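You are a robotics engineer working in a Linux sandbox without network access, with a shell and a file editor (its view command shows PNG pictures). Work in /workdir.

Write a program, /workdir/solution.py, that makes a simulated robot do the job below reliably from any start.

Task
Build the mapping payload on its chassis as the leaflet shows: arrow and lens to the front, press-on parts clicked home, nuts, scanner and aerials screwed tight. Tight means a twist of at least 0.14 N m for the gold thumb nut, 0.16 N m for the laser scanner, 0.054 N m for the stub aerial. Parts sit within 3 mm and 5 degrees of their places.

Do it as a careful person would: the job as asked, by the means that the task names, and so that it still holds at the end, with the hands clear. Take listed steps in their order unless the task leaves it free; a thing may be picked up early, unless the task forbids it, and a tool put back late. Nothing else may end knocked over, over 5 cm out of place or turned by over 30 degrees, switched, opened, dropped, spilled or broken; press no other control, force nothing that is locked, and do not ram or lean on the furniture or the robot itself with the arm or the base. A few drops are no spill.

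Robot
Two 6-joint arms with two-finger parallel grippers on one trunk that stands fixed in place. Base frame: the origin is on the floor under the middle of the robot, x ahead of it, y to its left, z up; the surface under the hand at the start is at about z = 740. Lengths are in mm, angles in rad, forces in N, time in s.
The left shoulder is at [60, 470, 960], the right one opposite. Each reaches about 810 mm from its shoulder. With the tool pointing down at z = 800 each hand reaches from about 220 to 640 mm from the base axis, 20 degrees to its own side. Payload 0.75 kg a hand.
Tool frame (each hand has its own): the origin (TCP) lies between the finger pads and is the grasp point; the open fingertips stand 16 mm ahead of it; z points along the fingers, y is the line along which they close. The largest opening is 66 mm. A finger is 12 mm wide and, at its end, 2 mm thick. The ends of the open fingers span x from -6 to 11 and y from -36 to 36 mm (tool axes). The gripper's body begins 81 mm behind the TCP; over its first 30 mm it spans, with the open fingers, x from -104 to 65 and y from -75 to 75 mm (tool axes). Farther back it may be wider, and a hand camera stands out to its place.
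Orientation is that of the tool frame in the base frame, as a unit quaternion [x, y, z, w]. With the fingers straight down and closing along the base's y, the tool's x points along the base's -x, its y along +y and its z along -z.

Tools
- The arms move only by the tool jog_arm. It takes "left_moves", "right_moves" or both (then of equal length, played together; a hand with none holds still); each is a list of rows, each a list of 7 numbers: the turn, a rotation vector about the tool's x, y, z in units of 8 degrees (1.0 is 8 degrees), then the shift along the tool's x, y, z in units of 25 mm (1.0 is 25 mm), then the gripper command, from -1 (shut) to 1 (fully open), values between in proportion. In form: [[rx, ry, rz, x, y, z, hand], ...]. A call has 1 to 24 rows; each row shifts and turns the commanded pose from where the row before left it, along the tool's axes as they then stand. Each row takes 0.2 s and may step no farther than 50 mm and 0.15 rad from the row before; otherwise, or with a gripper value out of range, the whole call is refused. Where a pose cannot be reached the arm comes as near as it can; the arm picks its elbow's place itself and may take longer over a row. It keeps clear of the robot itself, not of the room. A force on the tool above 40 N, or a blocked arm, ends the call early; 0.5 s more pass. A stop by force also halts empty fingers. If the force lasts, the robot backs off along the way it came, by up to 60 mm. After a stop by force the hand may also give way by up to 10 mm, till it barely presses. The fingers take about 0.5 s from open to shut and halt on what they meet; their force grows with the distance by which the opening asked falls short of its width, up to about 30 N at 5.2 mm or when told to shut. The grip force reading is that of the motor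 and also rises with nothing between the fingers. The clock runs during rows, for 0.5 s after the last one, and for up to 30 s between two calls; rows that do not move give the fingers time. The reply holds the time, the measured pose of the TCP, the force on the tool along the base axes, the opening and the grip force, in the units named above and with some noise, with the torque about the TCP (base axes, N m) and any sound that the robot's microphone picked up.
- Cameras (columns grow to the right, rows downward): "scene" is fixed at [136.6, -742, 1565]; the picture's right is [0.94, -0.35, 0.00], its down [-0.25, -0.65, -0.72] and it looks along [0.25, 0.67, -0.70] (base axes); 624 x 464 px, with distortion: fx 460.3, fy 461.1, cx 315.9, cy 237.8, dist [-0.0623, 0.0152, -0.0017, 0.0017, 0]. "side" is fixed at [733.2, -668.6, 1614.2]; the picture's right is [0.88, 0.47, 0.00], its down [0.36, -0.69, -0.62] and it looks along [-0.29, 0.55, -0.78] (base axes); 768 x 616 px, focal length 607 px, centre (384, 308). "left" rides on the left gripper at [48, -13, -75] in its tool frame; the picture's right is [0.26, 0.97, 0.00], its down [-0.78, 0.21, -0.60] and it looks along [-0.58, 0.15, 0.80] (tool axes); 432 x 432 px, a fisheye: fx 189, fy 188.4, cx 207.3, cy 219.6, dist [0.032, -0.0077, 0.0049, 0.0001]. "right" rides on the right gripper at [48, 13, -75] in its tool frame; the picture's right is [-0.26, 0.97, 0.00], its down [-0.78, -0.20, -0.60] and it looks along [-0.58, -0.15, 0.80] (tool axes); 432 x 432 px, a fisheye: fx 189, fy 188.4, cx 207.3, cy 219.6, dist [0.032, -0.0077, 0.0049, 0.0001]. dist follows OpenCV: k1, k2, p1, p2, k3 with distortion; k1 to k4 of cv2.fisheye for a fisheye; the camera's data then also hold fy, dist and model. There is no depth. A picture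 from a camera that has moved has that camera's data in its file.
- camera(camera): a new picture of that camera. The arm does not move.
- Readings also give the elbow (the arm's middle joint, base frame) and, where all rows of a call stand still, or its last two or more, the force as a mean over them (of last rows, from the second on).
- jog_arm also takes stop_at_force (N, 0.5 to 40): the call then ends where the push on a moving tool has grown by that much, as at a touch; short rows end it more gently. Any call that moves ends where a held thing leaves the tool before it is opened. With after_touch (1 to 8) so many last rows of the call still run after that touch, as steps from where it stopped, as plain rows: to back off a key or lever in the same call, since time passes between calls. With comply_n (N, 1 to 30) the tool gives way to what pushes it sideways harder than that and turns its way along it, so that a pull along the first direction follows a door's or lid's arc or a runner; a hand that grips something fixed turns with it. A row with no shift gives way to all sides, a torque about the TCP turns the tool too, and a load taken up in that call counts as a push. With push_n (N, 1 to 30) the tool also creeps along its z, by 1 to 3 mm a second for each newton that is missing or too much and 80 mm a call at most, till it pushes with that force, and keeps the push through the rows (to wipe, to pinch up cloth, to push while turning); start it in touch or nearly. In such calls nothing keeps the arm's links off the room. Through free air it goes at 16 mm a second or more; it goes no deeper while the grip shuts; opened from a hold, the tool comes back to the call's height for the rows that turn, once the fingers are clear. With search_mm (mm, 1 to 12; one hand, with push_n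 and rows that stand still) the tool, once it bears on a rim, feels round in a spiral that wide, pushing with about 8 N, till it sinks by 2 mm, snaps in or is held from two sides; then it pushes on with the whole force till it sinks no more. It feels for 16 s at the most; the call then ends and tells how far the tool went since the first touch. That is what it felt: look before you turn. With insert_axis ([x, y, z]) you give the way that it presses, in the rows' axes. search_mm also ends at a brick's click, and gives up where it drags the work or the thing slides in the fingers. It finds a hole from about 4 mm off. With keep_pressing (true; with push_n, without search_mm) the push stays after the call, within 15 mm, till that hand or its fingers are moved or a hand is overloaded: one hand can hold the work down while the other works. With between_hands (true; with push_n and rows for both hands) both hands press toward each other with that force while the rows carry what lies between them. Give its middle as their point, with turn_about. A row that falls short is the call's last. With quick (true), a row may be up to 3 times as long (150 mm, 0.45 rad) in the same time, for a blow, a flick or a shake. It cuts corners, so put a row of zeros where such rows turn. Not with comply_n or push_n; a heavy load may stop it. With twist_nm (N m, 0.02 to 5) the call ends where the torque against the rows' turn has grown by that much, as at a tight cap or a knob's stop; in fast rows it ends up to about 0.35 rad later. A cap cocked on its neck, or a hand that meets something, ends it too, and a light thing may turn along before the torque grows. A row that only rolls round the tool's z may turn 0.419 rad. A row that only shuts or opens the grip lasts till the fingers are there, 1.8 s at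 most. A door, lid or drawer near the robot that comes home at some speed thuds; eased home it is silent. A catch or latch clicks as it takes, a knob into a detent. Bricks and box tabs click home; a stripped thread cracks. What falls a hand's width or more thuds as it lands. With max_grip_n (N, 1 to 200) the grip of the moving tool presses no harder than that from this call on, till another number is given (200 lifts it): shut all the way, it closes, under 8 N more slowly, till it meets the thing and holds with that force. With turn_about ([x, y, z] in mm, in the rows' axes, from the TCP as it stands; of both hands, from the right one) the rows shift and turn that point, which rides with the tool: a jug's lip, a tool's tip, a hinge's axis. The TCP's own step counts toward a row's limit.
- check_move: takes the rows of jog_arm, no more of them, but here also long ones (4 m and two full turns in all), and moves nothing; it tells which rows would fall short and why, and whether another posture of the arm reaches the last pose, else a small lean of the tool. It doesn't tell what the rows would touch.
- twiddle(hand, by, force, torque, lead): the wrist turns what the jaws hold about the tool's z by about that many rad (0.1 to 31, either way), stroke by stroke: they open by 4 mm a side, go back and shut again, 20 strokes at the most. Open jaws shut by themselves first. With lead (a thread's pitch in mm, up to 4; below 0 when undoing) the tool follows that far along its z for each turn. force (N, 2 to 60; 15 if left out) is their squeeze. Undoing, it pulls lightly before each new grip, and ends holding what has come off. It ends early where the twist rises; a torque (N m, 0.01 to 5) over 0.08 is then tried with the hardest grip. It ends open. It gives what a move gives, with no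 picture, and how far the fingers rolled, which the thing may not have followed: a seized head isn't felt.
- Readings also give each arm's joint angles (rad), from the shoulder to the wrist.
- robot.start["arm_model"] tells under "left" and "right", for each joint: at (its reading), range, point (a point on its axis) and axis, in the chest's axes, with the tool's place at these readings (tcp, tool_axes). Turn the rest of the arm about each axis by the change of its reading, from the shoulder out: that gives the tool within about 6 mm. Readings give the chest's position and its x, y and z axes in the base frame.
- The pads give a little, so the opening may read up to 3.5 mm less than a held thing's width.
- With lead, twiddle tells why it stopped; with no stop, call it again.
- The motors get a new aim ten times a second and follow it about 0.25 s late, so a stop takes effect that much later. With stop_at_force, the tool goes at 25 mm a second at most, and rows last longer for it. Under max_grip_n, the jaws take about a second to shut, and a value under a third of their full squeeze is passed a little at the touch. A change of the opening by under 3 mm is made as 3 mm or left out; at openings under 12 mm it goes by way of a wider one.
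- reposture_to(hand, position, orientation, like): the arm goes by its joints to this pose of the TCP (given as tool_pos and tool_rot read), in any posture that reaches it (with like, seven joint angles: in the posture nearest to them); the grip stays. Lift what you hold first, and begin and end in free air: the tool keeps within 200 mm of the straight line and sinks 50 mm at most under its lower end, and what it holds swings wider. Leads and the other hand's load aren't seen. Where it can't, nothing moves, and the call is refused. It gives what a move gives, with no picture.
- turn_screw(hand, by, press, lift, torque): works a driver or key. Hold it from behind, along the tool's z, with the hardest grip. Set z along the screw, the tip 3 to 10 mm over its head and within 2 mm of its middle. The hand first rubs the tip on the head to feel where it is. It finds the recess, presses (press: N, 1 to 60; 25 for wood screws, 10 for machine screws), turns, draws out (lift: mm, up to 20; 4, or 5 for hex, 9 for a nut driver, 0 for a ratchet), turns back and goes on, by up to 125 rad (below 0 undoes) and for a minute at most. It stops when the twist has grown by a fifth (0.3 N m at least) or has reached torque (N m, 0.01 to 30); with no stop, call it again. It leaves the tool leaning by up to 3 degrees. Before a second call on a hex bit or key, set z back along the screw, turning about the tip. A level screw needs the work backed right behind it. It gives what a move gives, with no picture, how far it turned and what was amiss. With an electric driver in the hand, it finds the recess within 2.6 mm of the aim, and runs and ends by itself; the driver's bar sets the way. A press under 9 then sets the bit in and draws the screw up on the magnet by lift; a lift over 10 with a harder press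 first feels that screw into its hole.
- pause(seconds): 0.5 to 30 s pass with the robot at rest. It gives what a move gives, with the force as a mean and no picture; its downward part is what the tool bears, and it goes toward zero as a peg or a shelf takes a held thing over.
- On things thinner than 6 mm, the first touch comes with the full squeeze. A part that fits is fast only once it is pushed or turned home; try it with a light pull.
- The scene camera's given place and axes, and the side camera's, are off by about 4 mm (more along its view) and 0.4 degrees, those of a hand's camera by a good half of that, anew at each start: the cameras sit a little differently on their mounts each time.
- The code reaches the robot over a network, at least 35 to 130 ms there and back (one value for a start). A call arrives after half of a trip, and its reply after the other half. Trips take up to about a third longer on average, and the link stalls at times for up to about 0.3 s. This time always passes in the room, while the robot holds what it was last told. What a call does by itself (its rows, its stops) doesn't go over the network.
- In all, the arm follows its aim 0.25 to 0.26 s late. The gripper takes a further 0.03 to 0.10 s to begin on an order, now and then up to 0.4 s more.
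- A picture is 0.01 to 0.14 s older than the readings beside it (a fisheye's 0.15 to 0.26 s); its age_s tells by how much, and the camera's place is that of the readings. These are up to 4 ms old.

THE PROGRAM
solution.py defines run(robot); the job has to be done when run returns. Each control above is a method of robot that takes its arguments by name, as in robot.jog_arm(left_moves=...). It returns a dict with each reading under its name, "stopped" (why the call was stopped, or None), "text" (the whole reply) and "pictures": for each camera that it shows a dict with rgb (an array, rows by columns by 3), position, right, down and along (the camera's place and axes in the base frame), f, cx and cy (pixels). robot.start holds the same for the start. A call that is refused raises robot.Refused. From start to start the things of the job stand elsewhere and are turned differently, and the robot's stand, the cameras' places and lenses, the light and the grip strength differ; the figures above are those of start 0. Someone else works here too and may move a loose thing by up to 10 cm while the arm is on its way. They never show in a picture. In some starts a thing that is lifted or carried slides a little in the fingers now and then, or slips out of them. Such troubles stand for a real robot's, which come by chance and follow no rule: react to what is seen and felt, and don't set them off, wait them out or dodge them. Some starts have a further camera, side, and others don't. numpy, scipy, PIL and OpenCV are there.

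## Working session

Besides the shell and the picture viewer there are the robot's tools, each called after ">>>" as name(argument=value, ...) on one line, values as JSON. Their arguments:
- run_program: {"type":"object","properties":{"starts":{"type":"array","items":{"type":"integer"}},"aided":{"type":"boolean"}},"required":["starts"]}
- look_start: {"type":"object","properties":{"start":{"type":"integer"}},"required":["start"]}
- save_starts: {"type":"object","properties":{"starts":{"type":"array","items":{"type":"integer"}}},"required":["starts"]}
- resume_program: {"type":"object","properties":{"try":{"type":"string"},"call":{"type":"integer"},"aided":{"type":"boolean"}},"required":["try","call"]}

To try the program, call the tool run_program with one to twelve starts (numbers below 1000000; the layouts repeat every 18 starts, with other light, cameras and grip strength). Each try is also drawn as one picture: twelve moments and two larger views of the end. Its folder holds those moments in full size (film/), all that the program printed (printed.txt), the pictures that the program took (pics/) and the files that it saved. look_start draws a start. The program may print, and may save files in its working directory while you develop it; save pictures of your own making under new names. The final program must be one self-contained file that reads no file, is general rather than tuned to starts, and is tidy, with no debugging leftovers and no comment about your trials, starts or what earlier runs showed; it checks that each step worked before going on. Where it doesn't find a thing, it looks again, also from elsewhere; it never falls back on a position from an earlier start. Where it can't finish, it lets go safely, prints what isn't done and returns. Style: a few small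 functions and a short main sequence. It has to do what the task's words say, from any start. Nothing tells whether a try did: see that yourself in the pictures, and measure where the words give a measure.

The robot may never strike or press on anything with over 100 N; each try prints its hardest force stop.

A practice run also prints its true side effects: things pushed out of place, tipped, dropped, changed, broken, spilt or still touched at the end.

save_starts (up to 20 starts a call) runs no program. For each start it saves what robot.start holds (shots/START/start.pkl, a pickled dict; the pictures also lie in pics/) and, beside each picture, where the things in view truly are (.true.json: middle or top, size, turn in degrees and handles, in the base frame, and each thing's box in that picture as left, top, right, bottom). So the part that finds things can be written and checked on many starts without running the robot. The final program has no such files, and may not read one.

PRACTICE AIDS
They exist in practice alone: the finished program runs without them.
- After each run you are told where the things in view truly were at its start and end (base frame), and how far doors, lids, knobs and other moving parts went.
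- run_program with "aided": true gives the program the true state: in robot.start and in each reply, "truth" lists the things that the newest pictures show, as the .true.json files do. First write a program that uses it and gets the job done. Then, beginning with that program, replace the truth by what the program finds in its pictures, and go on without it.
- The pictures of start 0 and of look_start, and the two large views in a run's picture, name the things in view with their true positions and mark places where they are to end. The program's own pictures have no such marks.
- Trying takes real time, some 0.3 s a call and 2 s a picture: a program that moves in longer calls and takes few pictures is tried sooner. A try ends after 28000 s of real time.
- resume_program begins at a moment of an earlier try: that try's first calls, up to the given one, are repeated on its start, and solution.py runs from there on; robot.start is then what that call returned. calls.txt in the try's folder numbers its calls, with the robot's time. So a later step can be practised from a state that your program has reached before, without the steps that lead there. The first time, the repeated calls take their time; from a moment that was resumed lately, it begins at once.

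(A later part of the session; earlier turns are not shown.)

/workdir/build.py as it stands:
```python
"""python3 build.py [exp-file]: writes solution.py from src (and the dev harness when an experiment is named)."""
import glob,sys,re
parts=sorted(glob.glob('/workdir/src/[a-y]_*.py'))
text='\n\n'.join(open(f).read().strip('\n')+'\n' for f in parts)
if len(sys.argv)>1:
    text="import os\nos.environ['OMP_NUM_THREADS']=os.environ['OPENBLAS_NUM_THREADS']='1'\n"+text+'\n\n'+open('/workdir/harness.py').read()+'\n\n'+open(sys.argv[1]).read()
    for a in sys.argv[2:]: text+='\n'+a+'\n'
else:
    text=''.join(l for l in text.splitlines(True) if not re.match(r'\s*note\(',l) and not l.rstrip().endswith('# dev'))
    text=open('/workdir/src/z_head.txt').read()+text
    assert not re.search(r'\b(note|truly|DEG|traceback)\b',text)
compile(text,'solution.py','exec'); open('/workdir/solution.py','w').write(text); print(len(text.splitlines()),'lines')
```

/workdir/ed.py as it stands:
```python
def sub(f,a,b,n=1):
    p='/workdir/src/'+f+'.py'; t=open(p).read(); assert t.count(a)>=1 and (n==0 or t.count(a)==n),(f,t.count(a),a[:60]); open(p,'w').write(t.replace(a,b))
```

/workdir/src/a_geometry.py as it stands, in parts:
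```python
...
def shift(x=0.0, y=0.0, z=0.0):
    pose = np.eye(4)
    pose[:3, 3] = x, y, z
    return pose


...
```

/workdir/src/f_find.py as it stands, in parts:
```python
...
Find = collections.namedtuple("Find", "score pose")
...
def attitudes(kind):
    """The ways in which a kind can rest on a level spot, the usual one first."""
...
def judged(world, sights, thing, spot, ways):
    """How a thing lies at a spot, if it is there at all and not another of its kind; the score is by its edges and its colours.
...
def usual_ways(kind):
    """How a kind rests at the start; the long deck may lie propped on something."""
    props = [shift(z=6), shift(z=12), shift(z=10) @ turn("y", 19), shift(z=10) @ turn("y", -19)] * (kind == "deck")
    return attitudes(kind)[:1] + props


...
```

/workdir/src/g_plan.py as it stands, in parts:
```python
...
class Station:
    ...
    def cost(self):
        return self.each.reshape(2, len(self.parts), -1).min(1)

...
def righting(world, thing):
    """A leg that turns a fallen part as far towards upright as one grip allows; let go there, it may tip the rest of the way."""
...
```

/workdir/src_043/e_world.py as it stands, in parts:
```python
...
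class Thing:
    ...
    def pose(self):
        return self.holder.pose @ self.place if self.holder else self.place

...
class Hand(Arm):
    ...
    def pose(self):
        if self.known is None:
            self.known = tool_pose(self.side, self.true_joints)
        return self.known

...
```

```bash
cd /workdir && python3 - <<'E'
from ed import sub
sub('g_plan','''most=175, cost=1)] * int(thing.pose[2, 2] < 0.9)''','''most=175, cost=4 + 3 * thing.pose[2, 2])]''')
sub('g_plan','''((6, 0), (3, 14), (0, 34), (-2, 60))''','''((6, 0), (3, 30))''')
E
python3 r6.py 2>&1 | grep -v Warn; cat e9.py; cat e14.py; grep -n CHECKPOINT runs/046_start213/notes.txt; cat src/h_skills.py
```

```text
  def lean(T): return np.degrees(np.arccos(-T[2,2]))
bridge -17
  right 13.8 right lean 29>58 tilt 159>72 at [ 567.36 -321.89  750.1 ] gripcost 1 1.1s
  right 1.8 right lean 40>55 tilt 72>nan at [260.   0. 740.] gripcost 0 1.1s
  plan 0.6 right lean 10>10 tilt nan>0 at [452.16 -49.36 786.43] gripcost 0 0.0s
bridge 163
  right 13.0 right lean 39>50 tilt 159>70 at [ 567.55 -321.57  748.03] gripcost 1 1.1s
  right 1.6 right lean 38>55 tilt 70>nan at [260.   0. 740.] gripcost 0 1.1s
  plan 0.6 right lean 10>10 tilt nan>0 at [452.16 -49.36 786.43] gripcost 0 0.0s
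bridge 60
  right 13.0 right lean 39>50 tilt 159>70 at [ 567.55 -321.57  748.03] gripcost 1 1.1s
  right 1.6 right lean 38>55 tilt 70>nan at [260.   0. 740.] gripcost 0 1.1s
  plan 0.6 right lean 10>10 tilt nan>0 at [452.16 -49.36 786.43] gripcost 0 0.0s
bridge 110
  right 13.8 right lean 49>40 tilt 159>70 at [ 580.   -324.9   748.03] gripcost 1 1.1s
  right 1.0 right lean 26>50 tilt 70>0 at [ 260. -140.  740.] gripcost 0 1.0s
  plan 0.4 right lean 15>15 tilt 0>0 at [452.16 -49.36 786.43] gripcost 0 0.0s
[[  0.     0.99  -0.14 642.37]
 [  0.    -0.14  -0.99  14.42]
 [ -1.     0.    -0.   747.98]
 [  0.     0.     0.     1.  ]]
  none 0.5046684741973877
def experiment(rb):
    if rb.start['clock']>0:
        w,ex=load(rb,CK); first=ex['step']; exec(PRE)
    else:
        w=World(rb); rb.world=w; get_bearings(w); first=0
        for x in w.things: note(w,'stock',x.kind,'LOST' if x.lost else '',x.centre,truly(w,x))
        make_room(w)
    done=[]
    for i in (STEPS or range(first,len(JOB))):
        save(w,'step%d'%i,step=i)
        if not build(w,JOB[i]): print('FAILED at',i,JOB[i].kind); break
    save(w,'end',step=i+1); recover(w)
    for h in w.hands: park(w,h)
    print('setbacks',[(x.kind,x.setbacks) for x in w.things if x.setbacks],'clicks',w.clicks,'cpu %.0f'%time.process_time())
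CK=None; STEPS=None; PRE=''
def experiment(rb):
    rb.n=BASE[round(rb.start['clock'])>400]
    w=World(rb); rb.world=w; get_bearings(w)
    for x in w.things: note(w,'stock',x.kind,'LOST' if x.lost else '',x.centre,truly(w,x))
    save(w,'stock',step=0)
BASE=[117,408]
44:210 352s CHECKPOINT stock call 210
# ----------------------------------------------------------------------------
# Moving and looking
# ----------------------------------------------------------------------------

PARKING = {side: shift(300, 450 * np.sign(shoulder[1]), 960) @ DOWN for side, shoulder in SHOULDER.items()}


def height_map(world, margin):
    """Looks up the top of all that stands within margin of some points."""
    heights = np.full((240, 320), TABLE_Z if world.table else TABLE_Z + 100, np.float32)
    heights[:36] = 840

    def cells(points):
        return tuple(np.moveaxis(((points[..., :2] + [0, 800]) / 5).astype(int).clip(0, [239, 319]), -1, 0))

    for thing in world.things:
        if not thing.holder and not thing.lost:
            points = carry(thing.pose, thing.shape.skin)
            np.maximum.at(heights, cells(points), points[:, 2])
    heights = cv2.dilate(heights, cv2.getStructuringElement(cv2.MORPH_ELLIPSE, (2 * (margin // 5) + 1,) * 2))
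    return lambda points: heights[cells(points)]


def route(world, hand, goal, margin=25):
    """Joints that take the tool up, over all that is in the way, and down to the goal."""
    ends = np.array([hand.true_joints, solve(hand.side, goal)])
    count = int(max(norm(goal[:3, 3] - hand.pose[:3, 3]) / 15, np.abs(ends[1] - ends[0]).max() / 0.08)) + 2
    tools = np.array([tool_pose(hand.side, joints) for joints in np.linspace(*ends, count)])
    tools[:, :3, 3] = np.linspace(hand.pose[:3, 3], goal[:3, 3], count)
    skin = hand_shape(hand.side, round(max(hand.gap, hand.opening))).skin[::4]
    if hand.load:
        skin = np.vstack([skin, carry(hand.load.place, hand.load.shape.skin)])
    points = skin @ tools[:, :3, :3].swapaxes(1, 2) + tools[:, None, :3, 3]
    unseen = TABLE_Z + 55 * (norm(goal[:2, 3] - hand.pose[:2, 3]) > 50)
    needed = tools[:, 2, 3] + (height_map(world, margin)(points).clip(unseen) + margin - points[..., 2]).max(1).clip(0)
    tools[:, 2, 3] = np.minimum(np.maximum.accumulate(needed), np.maximum.accumulate(needed[::-1])[::-1])
    tools = np.concatenate([line(hand.pose, tools[0]), tools[1:-1], line(tools[-1], goal)])
    path = np.unwrap(solve(hand.side, tools), axis=0).clip(LOWEST - 0.12, HIGHEST + 0.05)
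    return [joints - hand.error(joints) for joints in path]


def line(start, end, spacing=8):
    """Tool poses along the straight way between two."""
    step = difference(start, end)
    return np.array([nudged(start, k * step) for k in np.linspace(0, 1, int(norm(step[:3]) / spacing) + 2)])


def travel(world, hand, goal):
    hand.anchor()
    hand.follow(route(world, hand, goal), 0.085)


def glide(hand, goal, rest=1, free=True):
    """Takes the tool straight to a pose, through free air or else into touch."""
    hand.follow([hand.joints_for(pose) for pose in line(hand.pose, goal)[1:]], 0.028, rest, None if free else 0.0)


def settle(hand, goal, across, up):
    """Comes down on a pose anew till the fingertips are near enough, asking less each time; tells whether they get there."""
    blocked = 0
    for leniency in np.linspace(1, 2.6, 9):
        miss = carry(hand.pose, TIP) - carry(goal, TIP)
        note(hand.robot.world, "settle", miss)
        if norm(miss[:2]) < leniency * across and abs(miss[2]) < leniency * up:
            return True
        blocked = (blocked + 1) * (miss[2] > 4.5)
        if blocked > 2:
            break
        hand.hop(hand.joints_for(shift(z=10) @ goal))
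        hand.hop(hand.joints_for(goal))
    return False


def viewpoint(world, hand, target, distance, swing=0, lean=0, roll=0):
    """A tool pose within reach from which the camera sees a point past the fingertips, or None.

    The angles count from the way the arm reaches out; the lean is changed as far as need be."""
    leans = np.arange(-30, 66, 5)
    behind = shift(*(distance * np.array([0.2, 0, -0.98]) - MOUNT[hand.side][:3, 3]))
    spot = shift(*target) @ turn("z", heading(target - SHOULDER[hand.side]) + swing)
    tools = np.array([spot @ turn("y", -angle) @ DOWN @ turn("z", roll) @ behind for angle in leans])
    points = hand_shape(hand.side, 66).skin[::4] @ tools[:, :3, :3].swapaxes(1, 2) + tools[:, None, :3, 3]
    free = (points[..., 2] - height_map(world, 20)(points)).min(1) > 20
    if world.table:
        free &= on_table(world, points, -130).all(1)
    costs = np.where(free & (leeway(solve(hand.side, tools)) > 0.1), np.abs(leans - lean), np.inf)
    return tools[costs.argmin()] if np.isfinite(costs.min()) else None


def look(world, hand, *things):
    """Takes a picture and fits the things to it; tells how well each of them fits."""
    picture = world.shoot(hand)
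    return [(world.fit_load if thing and thing.holder else world.fit)(picture, thing) for thing in things]


def picture_from(world, hand, pose):
    """Takes a picture from a tool pose, with empty fingers out of the way."""
    travel(world, hand, pose)
    if hand.opening < 50 and not hand.load:
        hand.grip(66)
    return world.shoot(hand)


def other(world, hand):
    return world.hands[hand is world.hands[0]]


def parked(hand):
    return norm(hand.pose[:3, 3] - PARKING[hand.side][:3, 3]) < 40


def park(world, hand):
    if not parked(hand):
        travel(world, hand, PARKING[hand.side])


def overlook(hand, x, y, lean):
    """A tool pose high over the hand's own half of the table."""
    return shift(x, y * np.sign(SHOULDER[hand.side][1]), 975) @ turn("y", -lean) @ DOWN


def find_chassis(world, hand):
    """Looks for the chassis with a hand whose errors are not yet known."""
    for spot in [(440, 60, 15), (400, -20, 20), (440, 160, 20), (340, 60, 25)]:
        picture = picture_from(world, hand, overlook(hand, *spot))
        world.fit(picture, None)
        sight, shape = Sight(picture, world.scene(hand)[-2:]), SHAPES["chassis"]
        pose = sight.match(shape, shift(500, 0, TABLE_Z), lattice(240, 41)).pose
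        pose = max((sight.match(shape, pose @ turn("z", yaw), lattice(16, 9)) for yaw in range(-9, 10, 3)), key=lambda find: find.score).pose
        unknown = world.chassis.lost
        if unknown:
            world.reset(world.chassis, shift(*pose[:3, 3]), spread(40, 0.2, 0.05, 0.15))
        if world.fit(picture, world.chassis, pose) >= 0.3:
            return
        world.chassis.lost = unknown
    raise Setback("the chassis is not to be seen")


def calibrate(world, hand):
    """Learns an arm's errors by looking at the chassis from all round."""
    middle = carry(world.chassis.pose, [0, 60 * np.sign(SHOULDER[hand.side][1]), PLATE_Z])
    for view in [(240, 0, 15, 0), (230, 40, 25, 0), (220, 20, 25, 80), (230, -40, 35, 20), (220, -20, 15, -80), (220, 0, 25, -150)]:
        pose = viewpoint(world, hand, middle, *view)
        if pose is not None:
            travel(world, hand, pose)
            look(world, hand, None, world.chassis)


def survey(world, hand):
    """Pictures of the hand's half of the table."""
    pictures = []
    park(world, other(world, hand))
    for spot in [(480, 40, 30), (500, 250, 30), (500, 470, 25), (400, 480, 5), (380, 260, 10), (280, 60, 5), (290, 330, 0)]:
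        pictures.append(picture_from(world, hand, overlook(hand, *spot)))
        world.fit(pictures[-1], world.chassis)
    return pictures


def get_bearings(world):
    """Learns the errors of both arms, and where everything lies."""
    pictures = []
    for hand in world.hands:
        park(world, other(world, hand))
        find_chassis(world, hand)
        calibrate(world, hand)
        pictures += survey(world, hand)
    take_stock(world, pictures)


def close_ups(world, point, distance, count=2):
    """Pictures of a point from several sides, by the arm that is better placed for them."""
    offers = []
    for hand in world.hands:
        views = (viewpoint(world, hand, point, far * distance, swing, 15) for far in (1, 1.3, 1.7) for swing in (25, -25, 0))
        poses = list(itertools.islice((pose for pose in views if pose is not None), count))
        cost = abs(norm((point - SHOULDER[hand.side])[:2]) - 380) + 100 * parked(hand) - 500 * len(poses)
        offers.append((cost, hand, sorted(poses, key=lambda pose: norm(pose[:3, 3] - hand.pose[:3, 3]))))
    _, hand, poses = min(offers, key=lambda offer: offer[0])
    park(world, other(world, hand))
    return [picture_from(world, hand, pose) for pose in poses]


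def inspect(world, thing):
    """Looks at a loose part from near by, to see just how it lies; tells whether it is still there."""
    pictures = close_ups(world, thing.centre, max(150, 2 * thing.shape.radius))
    thing.lost = True
    sights, spot = sights_of(world, pictures), under(ground_of(world, thing.centre, 60), thing.centre)
    ways = [shift(*-spot) @ thing.pose] + usual_ways(thing.kind) + attitudes(thing.kind)[1:] * (thing.setbacks > 0)
    find = judged(world, sights, thing, spot, ways) if sights else Find(0, None)
    if find.score > (0.62 if thing.kind == "marker" else SURE):
        fitted(world, sights, thing, find.pose)
    note(world, "inspect", thing.kind, find.score, truly(world, thing))
    return not thing.lost


def search(world, thing):
    """Looks for a lost part round where it was last seen, and then all over the table."""
    last = np.r_[np.clip(thing.centre[:2], *world.table), TABLE_Z]
    for reach in (160, np.inf):
        pictures = close_ups(world, last, 250, 3) if reach < np.inf else [p for hand in world.hands for p in survey(world, hand)]
        sights, ways = sights_of(world, pictures), usual_ways(thing.kind) + attitudes(thing.kind)[1:]
        for find in candidates(world, sights, ground_of(world, last, reach), thing, ways, 1)[:2] if sights else ():
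            note(world, "search", thing.kind, reach, find.score, find.pose[:3, 3])
            fitted(world, sights, thing, find.pose)
            if inspect(world, thing):
                return
    raise Setback(f"the {thing.kind} is nowhere to be seen")


def locate(world, thing):
    if thing.lost or not inspect(world, thing):
        search(world, thing)
```

```bash
cd /workdir && python3 - <<'E'
from ed import sub
sub('h_skills','''    ways = [shift(*-spot) @ thing.pose] + usual_ways(thing.kind) + attitudes(thing.kind)[1:] * (thing.setbacks > 0)
    find = judged(world, sights, thing, spot, ways) if sights else Find(0, None)
''','''    ways = [shift(*-spot) @ thing.pose] + usual_ways(thing.kind) + attitudes(thing.kind)[1:] * (thing.setbacks > 0)
    find = judged(world, sights, thing, spot, ways) if sights else Find(0, None)
''')
E
grep -h " inspect " runs/044_*/notes.txt | awk '{k=$4; s=$5; if ($5 ~ /^[a-z]/) {k=$4" "$5; s=$6}; print k, s}' | sort | awk '{k=$1; if (NF==3) k=$1$2; a[k]=a[k]" "$NF} END {for (k in a) print k, a[k]}' | cut -c1-260; grep -h "found bridge\|stock bridge" runs/04[46]_*/notes.txt
```

```text
camera  0.88 0.95 0.97 0.97 0.98 0.99 0.99 1.00 1.00 1.02 1.06 1.07
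fan  0.94 1.23 1.32 1.32 1.32 1.37 1.38 1.40 1.40 1.40 1.41 1.42 1.43 1.43 1.44 1.45
nut  0.79 0.98 1.03 1.03 1.04 1.06 1.08 1.08 1.08 1.09 1.10 1.10 1.10 1.11 1.11 1.11 1.12 1.12 1.12 1.12 1.14 1.14 1.15 1.16 1.17
board  0.66 1.02 1.02 1.05 1.05 1.06 1.06 1.06 1.08 1.09 1.10 1.12 1.13 1.13 1.14 1.15 1.15
drive  0.98 1.00 1.01 1.01 1.02 1.03 1.03 1.03 1.05 1.05 1.06 1.06
damper  -0.05 -0.08 -0.08 -0.09 0.02 0.62 0.74 0.79 0.80 0.83 0.85 0.85 0.86 0.86 0.88 0.89 0.90 0.91 0.91 0.93 0.93 0.94 0.94 0.95 0.95 0.96 0.96 0.96 0.97 0.97 0.97 0.97 0.97 0.98 0.98 0.98 0.98 0.99 0.99 0.99 1.00 1.00 1.00 1.00 1.00 1.00 1.01 1.01 1.01 1.0
marker  0.05 0.39 0.39 0.41 0.45 0.49 0.50 0.50 0.51 0.51 0.51 0.53 0.54 0.57 0.58 0.58 0.65 0.67 0.72 0.75 0.75 0.86 0.86 0.87 0.87 0.88 0.88 0.88 0.89 0.89 0.89 0.90 0.91 0.91 0.91 0.91 0.94 0.95 0.96 0.99 0.99 1.01 1.03 1.03 1.03 1.03 1.06 1.07 1.07 1.14 1.
deck  0.72 0.75 0.75 0.75 0.77 0.79 0.79 0.79 0.79 0.80 0.81 0.81 0.82 0.82
aerial  0.57 0.62 0.70 0.71 0.71 0.72 0.72 0.72 0.73 0.74 0.74 0.75 0.75 0.76 0.76 0.76 0.78 0.79 0.79 0.79 0.80 0.80 0.81 0.82
bridge  0.91 0.94 0.95 1.00 1.00 1.02 1.05 1.06 1.08 1.13 1.14 1.14
scanner  1.07 1.09 1.09 1.09 1.09 1.10 1.10 1.10 1.11 1.12 1.14 1.14 1.15
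heatsink  0.82 0.90 0.92 0.93 0.95 0.95 0.95 0.97 0.97 0.97 0.99 1.01 1.02 1.02
motionsensor  0.80 0.82 0.82 0.82 0.84 0.85 0.88 0.94 0.95 0.97 0.98 0.99
93 141s found bridge 0.81 [ 687.23 -150.17  740.  ]
93 141s stock bridge  [ 689.38 -150.51  766.36] TRUE [ 683 -156  767] d[ 6  5 -1] yaw -59(-0) tilt 0(0) foot 740
93 143s found bridge 0.96 [ 605.06 -390.12  740.  ]
93 143s stock bridge  [ 605.52 -390.47  766.58] TRUE [ 604 -391  767] d[2 1 0] yaw -54(0) tilt 0(0) foot 740
94 143s found bridge 0.88 [ 616.53 -329.18  740.  ]
94 143s stock bridge  [ 618.66 -329.6   766.33] TRUE [ 623 -327  767] d[-4 -3 -1] yaw 66(-0) tilt 0(0) foot 740
92 140s found bridge 0.78 [ 680.17 -150.82  740.  ]
92 140s stock bridge  [ 681.94 -150.27  766.45] TRUE [ 683 -146  767] d[-1 -4 -1] yaw -48(0) tilt 0(0) foot 740
93 141s found bridge 0.88 [ 629.46 -200.    740.  ]
93 141s stock bridge  [ 633.13 -198.17  766.31] TRUE [ 632 -198  767] d[ 1  0 -1] yaw -175(1) tilt 0(0) foot 740
94 144s found bridge 1.01 [ 516.7  -227.35  740.  ]
94 144s stock bridge  [ 517.02 -225.66  766.38] TRUE [ 515 -225  767] d[ 2 -1 -1] yaw -17(-0) tilt 0(0) foot 740
93 141s found bridge 0.92 [ 607.47 -197.59  740.  ]
93 141s stock bridge  [ 607.84 -199.08  766.38] TRUE [ 605 -198  767] d[ 3 -1 -1] yaw 15(0) tilt 0(0) foot 740
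94 146s found bridge 0.95 [ 574. -388.  740.]
94 146s stock bridge  [ 573.76 -390.69  766.39] TRUE [ 580 -388  767] d[-6 -3 -1] yaw 177(-1) tilt 0(0) foot 740
94 144s found bridge 0.88 [ 606.   -340.29  740.  ]
94 144s stock bridge  [ 610.44 -341.9   766.35] TRUE [ 615 -339  767] d[-5 -3 -1] yaw 81(0) tilt 0(0) foot 740
95 158s found bridge 1.01 [581.71 -97.59 740.  ]
95 158s stock bridge  [582.96 -98.94 766.3 ] TRUE [ 583 -105  767] d[ 0  6 -1] yaw -150(1) tilt 0(0) foot 740
95 154s found bridge 0.81 [ 716.23 -196.54  740.  ]
95 154s stock bridge  [ 717.52 -196.37  766.48] TRUE [ 714 -199  767] d[ 4  3 -1] yaw 96(-0) tilt 0(0) foot 740
94 153s found bridge 0.98 [ 318.   -366.53  740.  ]
94 153s stock bridge  [ 318.71 -367.68  766.5 ] TRUE [ 319 -365  767] d[ 0 -3  0] yaw 96(-0) tilt 0(1) foot 740
210 352s found bridge 0.50 [ 374.   -263.35  740.  ]
210 352s stock bridge  [ 372.45 -261.52  766.51] TRUE [ 395 -265  766] d[-23   3   1] yaw -107(-1) tilt 159(0) foot 733
```

```bash
cd /workdir && python3 - <<'E'
from ed import sub
sub('h_skills','''    ways = [shift(*-spot) @ thing.pose] + usual_ways(thing.kind) + attitudes(thing.kind)[1:] * (thing.setbacks > 0)
    find = judged(world, sights, thing, spot, ways) if sights else Find(0, None)
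''','''    ways = [shift(*-spot) @ thing.pose] + usual_ways(thing.kind)
    find = judged(world, sights, thing, spot, ways) if sights and not thing.setbacks else Find(0, None)
    if sights and find.score < 0.65:
        find = judged(world, sights, thing, spot, ways + attitudes(thing.kind)[1:])
''')
E
python3 build.py e9.py "CK='/workdir/runs/046_start213/ck_stock.pkl'" "PRE='make_room(w)'"
```

```text
2536 lines
```

>>> resume_program(try="046_start213", call=210, aided=true)

```text
start 213: the program ran to its end; ended at 3049 s after 1876 calls; force stops 0; side effects: none; picture: runs/048_start213/film.png
truly, at the start (base frame, mm): sensor deck middle [602.0, 95.0, 771.0], turned 80.0 degrees; red heat sink middle [569.0, 364.0, 749.0], turned -95.0 degrees; orange motion sensor middle [388.0, 282.0, 750.0], turned 8.0 degrees; blue bridge middle [457.0, -257.0, 767.0], turned -116.0 degrees; blue damper middle [397.0, 199.0, 748.0], turned 132.0 degrees; blue damper middle [327.0, 19.0, 748.0], turned 173.0 degrees; blue damper middle [608.0, 255.0, 748.0], turned 147.0 degrees; blue damper middle [471.0, 404.0, 748.0], turned 108.0 degrees; computer board middle [272.0, 420.0, 748.0], turned 168.0 degrees; small fan middle [216.0, 297.0, 746.0], turned -149.0 degrees; white camera middle [495.0, -467.0, 751.0], turned -89.0 degrees; gold thumb nut middle [273.0, -314.0, 746.0], turned -17.0 degrees; gold thumb nut middle [399.0, -363.0, 746.0], turned -92.0 degrees; laser scanner middle [298.0, -415.0, 766.0], turned -124.0 degrees; red data drive middle [356.0, -246.0, 746.0], turned 57.0 degrees; stub aerial middle [472.0, -351.0, 787.0], turned -90.0 degrees
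truly, at the end (base frame, mm): sensor deck middle [455.0, -50.0, 814.0], turned -90.0 degrees; red heat sink middle [455.0, -50.0, 805.0], turned -90.0 degrees; orange motion sensor middle [455.0, 29.0, 796.0], turned -90.0 degrees; blue bridge middle [455.0, -50.0, 813.0], turned -90.0 degrees; blue damper middle [436.0, 46.0, 777.0], turned 151.0 degrees; blue damper middle [474.0, 46.0, 777.0], turned 93.0 degrees; blue damper middle [474.0, -146.0, 777.0], turned -72.0 degrees; blue damper middle [436.0, -146.0, 777.0], turned 153.0 degrees; computer board middle [455.0, -50.0, 795.0], turned -90.0 degrees; small fan middle [455.0, -50.0, 816.0], turned -90.0 degrees; white camera middle [447.0, -128.0, 801.0], turned -90.0 degrees; gold thumb nut middle [455.0, 6.0, 839.0], turned -116.0 degrees; gold thumb nut middle [455.0, -106.0, 839.0], turned 34.0 degrees; laser scanner middle [455.0, -50.0, 858.0], turned 105.0 degrees; red data drive middle [401.0, -50.0, 788.0], turned 90.0 degrees; stub aerial middle [513.0, 12.0, 810.0], turned -140.0 degrees
Setback: there is no way to grip the bridge.
Setback: there is no way to grip the bridge.
Setback: the marker does not click.
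Setback: the marker does not click.
setbacks [('bridge', 2), ('marker', 2)] clicks 0 cpu 114
```

```bash
cd /workdir && grep -n "bridge\|SETBACK" runs/048_start213/notes.txt | cut -c1-220 | head -60
```

```text
280:775 1083s inspect bridge 0.89 TRUE [ 395 -265  766] d[-2  0  0] yaw -107(-33) tilt 159(159) foot 733
281:775 1083s PLAN bridge 14.50 right False [ 0.66 -0.2  -0.72] [-0.71  0.   -0.71] [284.9  -60.   748.03] 0.34
283:782 1098s at bridge right miss [0.26 1.18 0.85]
289:796 1120s PLAN bridge 15.51 right False [-0.09  0.   -1.  ] [-0.09  0.   -1.  ] [284.9  -60.   748.03] 0.34
291:804 1135s at bridge right miss [ 0.52 -0.32 -0.7 ]
297:817 1148s PLAN bridge 15.53 right False [-0.1  0.  -1. ] [-0.09  0.   -1.  ] [284.9  -60.   748.03] 0.34
299:824 1155s at bridge right miss [-0.12  1.21  0.68]
305:837 1169s PLAN bridge 15.53 right False [-0.1  0.  -1. ] [-0.09  0.   -1.  ] [284.9  -60.   748.03] 0.34
309:848 1180s at bridge right miss [0.34 1.5  1.29]
315:861 1193s PLAN bridge 15.53 right False [-0.1  0.  -1. ] [-0.09  0.   -1.  ] [284.9  -60.   748.03] 0.34
317:868 1200s at bridge right miss [-0.04  0.11  0.14]
323:881 1215s SETBACK there is no way to grip the bridge 
324:889 1226s inspect bridge 0.89 TRUE [260 -60 757] d[-1 -1 -1] yaw -90(-31) tilt 69(69) foot 725
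325:889 1226s PLAN bridge 15.66 right False [-0.11 -0.   -0.99] [-0.09  0.   -1.  ] [ 284.9  -120.    748.03] 0.34
327:896 1240s at bridge right miss [-0.16  0.44 -0.48]
333:909 1255s PLAN bridge 15.62 right False [-0.1  -0.   -0.99] [-0.09  0.   -1.  ] [ 284.9  -120.    748.03] 0.34
337:920 1267s at bridge right miss [-1.08 -0.75 -1.18]
343:933 1281s PLAN bridge 15.87 right False [-0.01  0.   -1.  ] [ 0.  0. -1.] [284.9    0.   748.03] 0.34
345:940 1290s at bridge right miss [-0.18  1.22  0.42]
351:953 1306s PLAN bridge 15.61 left False [ 0.07  0.   -1.  ] [-0.04  0.08 -1.  ] [487.55 461.57 748.03] 0.34
355:968 1328s at bridge left miss [ 1.5  -1.32  1.22]
361:982 1347s PLAN bridge 0.73 left False [-0.15  0.48 -0.86] [-0.   -0.64 -0.77] [400. 220. 740.] 1.00
363:990 1362s at bridge left miss [ 1.6  -1.19  0.68]
369:1004 1380s SETBACK there is no way to grip the bridge 
370:1012 1394s inspect bridge 1.13 TRUE [404 219 767] d[-3  0  0] yaw -10(0) tilt 0(1) foot 740
371:1012 1394s PLAN bridge 1.56 left True [ 0.57 -0.09 -0.82] [-0.   -0.58 -0.82] [451.72 -49.4  786.06] 1.00
373:1020 1407s at bridge left miss [ 0.11  0.39 -0.76]
673:1657 2433s SETBACK the marker does not click 
695:1703 2486s SETBACK the marker does not click 
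```

```bash
cd /workdir && python3 - <<'E'
from ed import sub
sub('i_handle','''        if not np.isfinite(leg.cost) and thing.pose[2, 2] < 0.9:
            leg = righting(world, thing)
''','''        if leg.cost > goal.cost.min() + 10 and thing.pose[2, 2] < 0.9:
            upright = righting(world, thing)
            leg = upright if upright.cost + goal.cost.min() + 10 < leg.cost else leg
''')
E
sed -n 645,725p runs/048_start213/notes.txt | cut -c1-250
```

```text
1588 2370s sweep 0.44 (-2.0 -0.6 7.0) (-2.0 -0.6 6.9) (-1.9 -0.5 6.9) (-1.1 -0.6 7.1) (-0.3 -0.6 7.0) (0.7 -0.5 7.0) (1.6 -0.6 7.1) (2.8 -0.6 7.0) False False
1591 2372s load 0.57 0.58
1591 2372s look 0.64 0.57 [-5.25  0.53 15.7 ] 
1594 2376s land [ 0.63 -0.25] 1.30
1601 2381s sweep 1.29 (-2.0 1.0 7.3) (-1.9 1.1 7.3) (-1.9 1.0 7.4) (-0.9 1.0 7.4) (0.2 0.9 7.2) (0.4 0.9 7.3) (1.6 0.5 7.1) (3.7 0.3 7.3) False False
1604 2384s load 0.57 0.60
1604 2384s look 0.65 0.57 [-5.58 -1.57 14.87] 
1607 2387s land [ 0.85 -0.21] 0.88
1615 2393s sweep -0.99 (-1.8 -1.5 6.9) (-1.7 -1.5 6.8) (-1.5 -1.7 6.6) (-1.2 -2.1 6.5) (-1.2 -2.0 6.5) (-1.0 -1.9 6.4) (-0.6 -1.7 6.2) (-0.2 -1.3 6.1) (0.1 -0.8 5.6) False False
1618 2396s load 0.57 0.59
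1618 2396s look 0.63 0.57 [-6.92 -0.14 15.9 ] 
1621 2399s land [-0.21  0.2 ] 1.63
1631 2407s sweep 0.41 (-3.9 0.6 7.6) (-3.8 0.6 7.7) (-3.7 0.6 7.7) (-3.4 0.3 7.6) (-1.9 -0.1 7.6) (-0.7 -0.4 6.8) (-0.3 -0.6 6.6) (-0.1 -0.7 6.4) (0.2 -0.4 6.3) (0.5 -0.0 6.0) (0.9 0.3 5.8) False False
1634 2409s load 0.54 0.59
1634 2409s look 0.65 0.54 [-6.57 -1.45 15.83] 
1637 2413s land [0.15 0.05] 1.71
1645 2419s sweep -0.42 (-3.5 -0.4 7.7) (-3.4 -0.3 7.8) (-2.8 -0.1 7.6) (-0.9 -0.4 6.5) (-0.1 -0.7 6.0) (0.0 -0.8 6.0) (-0.0 -0.8 5.9) (0.2 -0.7 5.8) (0.3 -0.3 5.3) False True
1647 2421s sink [0.8  0.9  3.42] [-0.63 -1.74 14.88]
1649 2424s sink [0.95 0.89 3.35] [-6.99 -7.64 11.31]
1650 2424s load 0.49 0.58
1650 2424s look 0.64 0.58 [-1.43 -2.04  4.15] 
1651 2425s push 6 [0.33 0.01 0.1 ] [-9.2  -7.95 13.16] 0 
1652 2427s push 9 [ 0.43 -0.03  0.11] [-7.86 -7.75 16.04] 0 
1653 2428s push 12 [ 0.33 -0.03  0.01] [-6.1  -6.28 20.02] 0 
1654 2429s push 15 [ 0.35  0.06 -0.06] [-5.5  -5.24 22.74] 0 
1655 2431s push 18 [ 0.38  0.02 -0.33] [-7.2  -6.34 24.81] 0 
1656 2432s push 21 [ 0.46  0.17 -0.53] [-6.64 -5.25 28.39] 0 
1657 2433s push 24 [ 0.51  0.49 -1.13] [-6.02 -4.99 31.58] 0 
1657 2433s SETBACK the marker does not click 
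1659 2436s load 0.56 0.58
1662 2441s load 0.60 0.59
1665 2445s set down [ 1.81  2.64  3.11  0.79 -0.25 -0.3 ]
1669 2448s lies 0.52 
1676 2457s inspect marker 1.13 
1676 2457s PLAN marker 1.15 right True [-0.28 -0.12 -0.95] [ 0.77  0.   -0.64] [ 396.58 -161.51  829.87] 1.00
1682 2464s settle [1.53 1.36 0.68]
1684 2466s settle [-0.4  -0.89  1.03]
1685 2466s at marker right miss [-0.54 -0.24  1.13]
1688 2469s load 0.55 0.58
1688 2469s held 0.55 [-0.93 -0.26 -1.72  0.12 -1.48 -0.4 ] gap 17.10 of 18
1691 2475s load 0.63 0.65
1691 2475s look 0.57 0.63 [-6.35  2.66 32.  ] 
1693 2476s load 0.62 0.62
1693 2476s look 0.57 0.62 [-5.94  0.53 12.85] 
1696 2480s land [-0.03  0.2 ] -0.91
1700 2483s sweep 0.34 (-2.6 0.2 5.1) (-2.6 0.2 5.2) (-2.1 0.2 4.9) (-1.2 -0.1 4.9) (-0.0 -0.3 2.2) False False
1701 2483s load 0.59 0.61
1701 2483s look 0.60 0.59 [-0.57  0.68  3.23] 
1702 2484s push 6 [ 0.69  0.07 -2.18] [-3.11 -2.88  7.68] 0 
1703 2486s push 9 [ 0.91  0.31 -2.78] [-3.83 -3.1  12.81] 0 
1703 2486s SETBACK the marker does not click 
1705 2488s load 0.62 0.65
1708 2494s load 0.62 0.64
1711 2498s set down [ 1.59  1.34  2.28  0.59 -0.24  0.33]
1715 2502s lies 0.48 
1722 2510s inspect marker 1.07 
1722 2510s PLAN marker 1.33 right True [-0.24 -0.18 -0.95] [ 0.67 -0.38 -0.64] [ 396.6  -161.51  829.86] 1.00
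1728 2517s settle [0.17 0.88 0.68]
1729 2517s at marker right miss [0.11 1.15 0.54]
1732 2520s load 0.51 0.56
1732 2520s held 0.51 [ 1.54 -0.38 -0.09  0.07  2.15 -0.73] gap 17.60 of 18
1736 2528s load 0.48 0.56
1736 2528s look 0.61 0.56 [-8.29  6.49 31.47] 
1738 2531s load 0.53 0.65
1738 2531s look 0.63 0.65 [-4.75  5.71 13.21] 
1741 2536s land [-0.5   0.12] -2.35
1748 2541s sweep -0.27 (-3.1 0.1 3.7) (-3.0 0.1 3.7) (-2.1 0.3 3.6) (-1.7 0.3 3.7) (-0.5 0.7 3.8) (0.6 0.6 3.6) (1.5 0.7 3.5) (2.3 0.9 3.4) False False
1751 2544s load 0.56 0.69
1751 2544s look 0.67 0.69 [-4.43  2.11 14.36] 
1754 2547s land [ 0.   -0.02] -2.53
1760 2552s sweep 1.18 (-2.6 1.2 3.5) (-2.5 1.2 3.5) (-1.1 1.6 3.5) (-0.9 1.5 3.4) (0.3 1.8 3.4) (1.4 1.8 3.5) (2.3 2.1 3.4) False False
1763 2554s load 0.55 0.58
1763 2554s look 0.67 0.55 [-4.92 -2.9  15.91] 
1766 2558s land [1.18 0.05] -2.24
1771 2561s sweep -1.27 (-1.4 -1.2 3.8) (-1.4 -1.2 3.8) (-0.4 -1.4 4.0) (0.4 -1.3 3.7) (1.6 -1.3 3.9) (2.6 -1.2 4.0) False False
1774 2564s load 0.55 0.60
1774 2564s look 0.64 0.55 [-6.07  0.3  15.09] 
1777 2567s land [0.99 1.06] -1.88
1779 2569s sweep 0.91 (-2.7 1.5 4.1) (-2.2 1.4 3.9) (-0.5 1.3 2.8) False False
1781 2571s sink [-0.12  1.51 -0.82] [-2.57 -7.28  6.52]
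1782 2571s load 0.65 0.66
```

```bash
cd /workdir && python3 r6.py 2>&1 | grep -v Warn | head -5; python3 build.py e9.py && rm -rf src_049 && cp -r src src_049
```

```text
  def lean(T): return np.degrees(np.arccos(-T[2,2]))
bridge -17
  right 13.8 right lean 29>58 tilt 159>72 at [ 567.36 -321.89  750.1 ] gripcost 1 1.2s
  right 1.8 right lean 40>55 tilt 72>nan at [260.   0. 740.] gripcost 0 1.1s
  plan 0.6 right lean 10>10 tilt nan>0 at [452.16 -49.36 786.43] gripcost 0 0.0s
2533 lines
```

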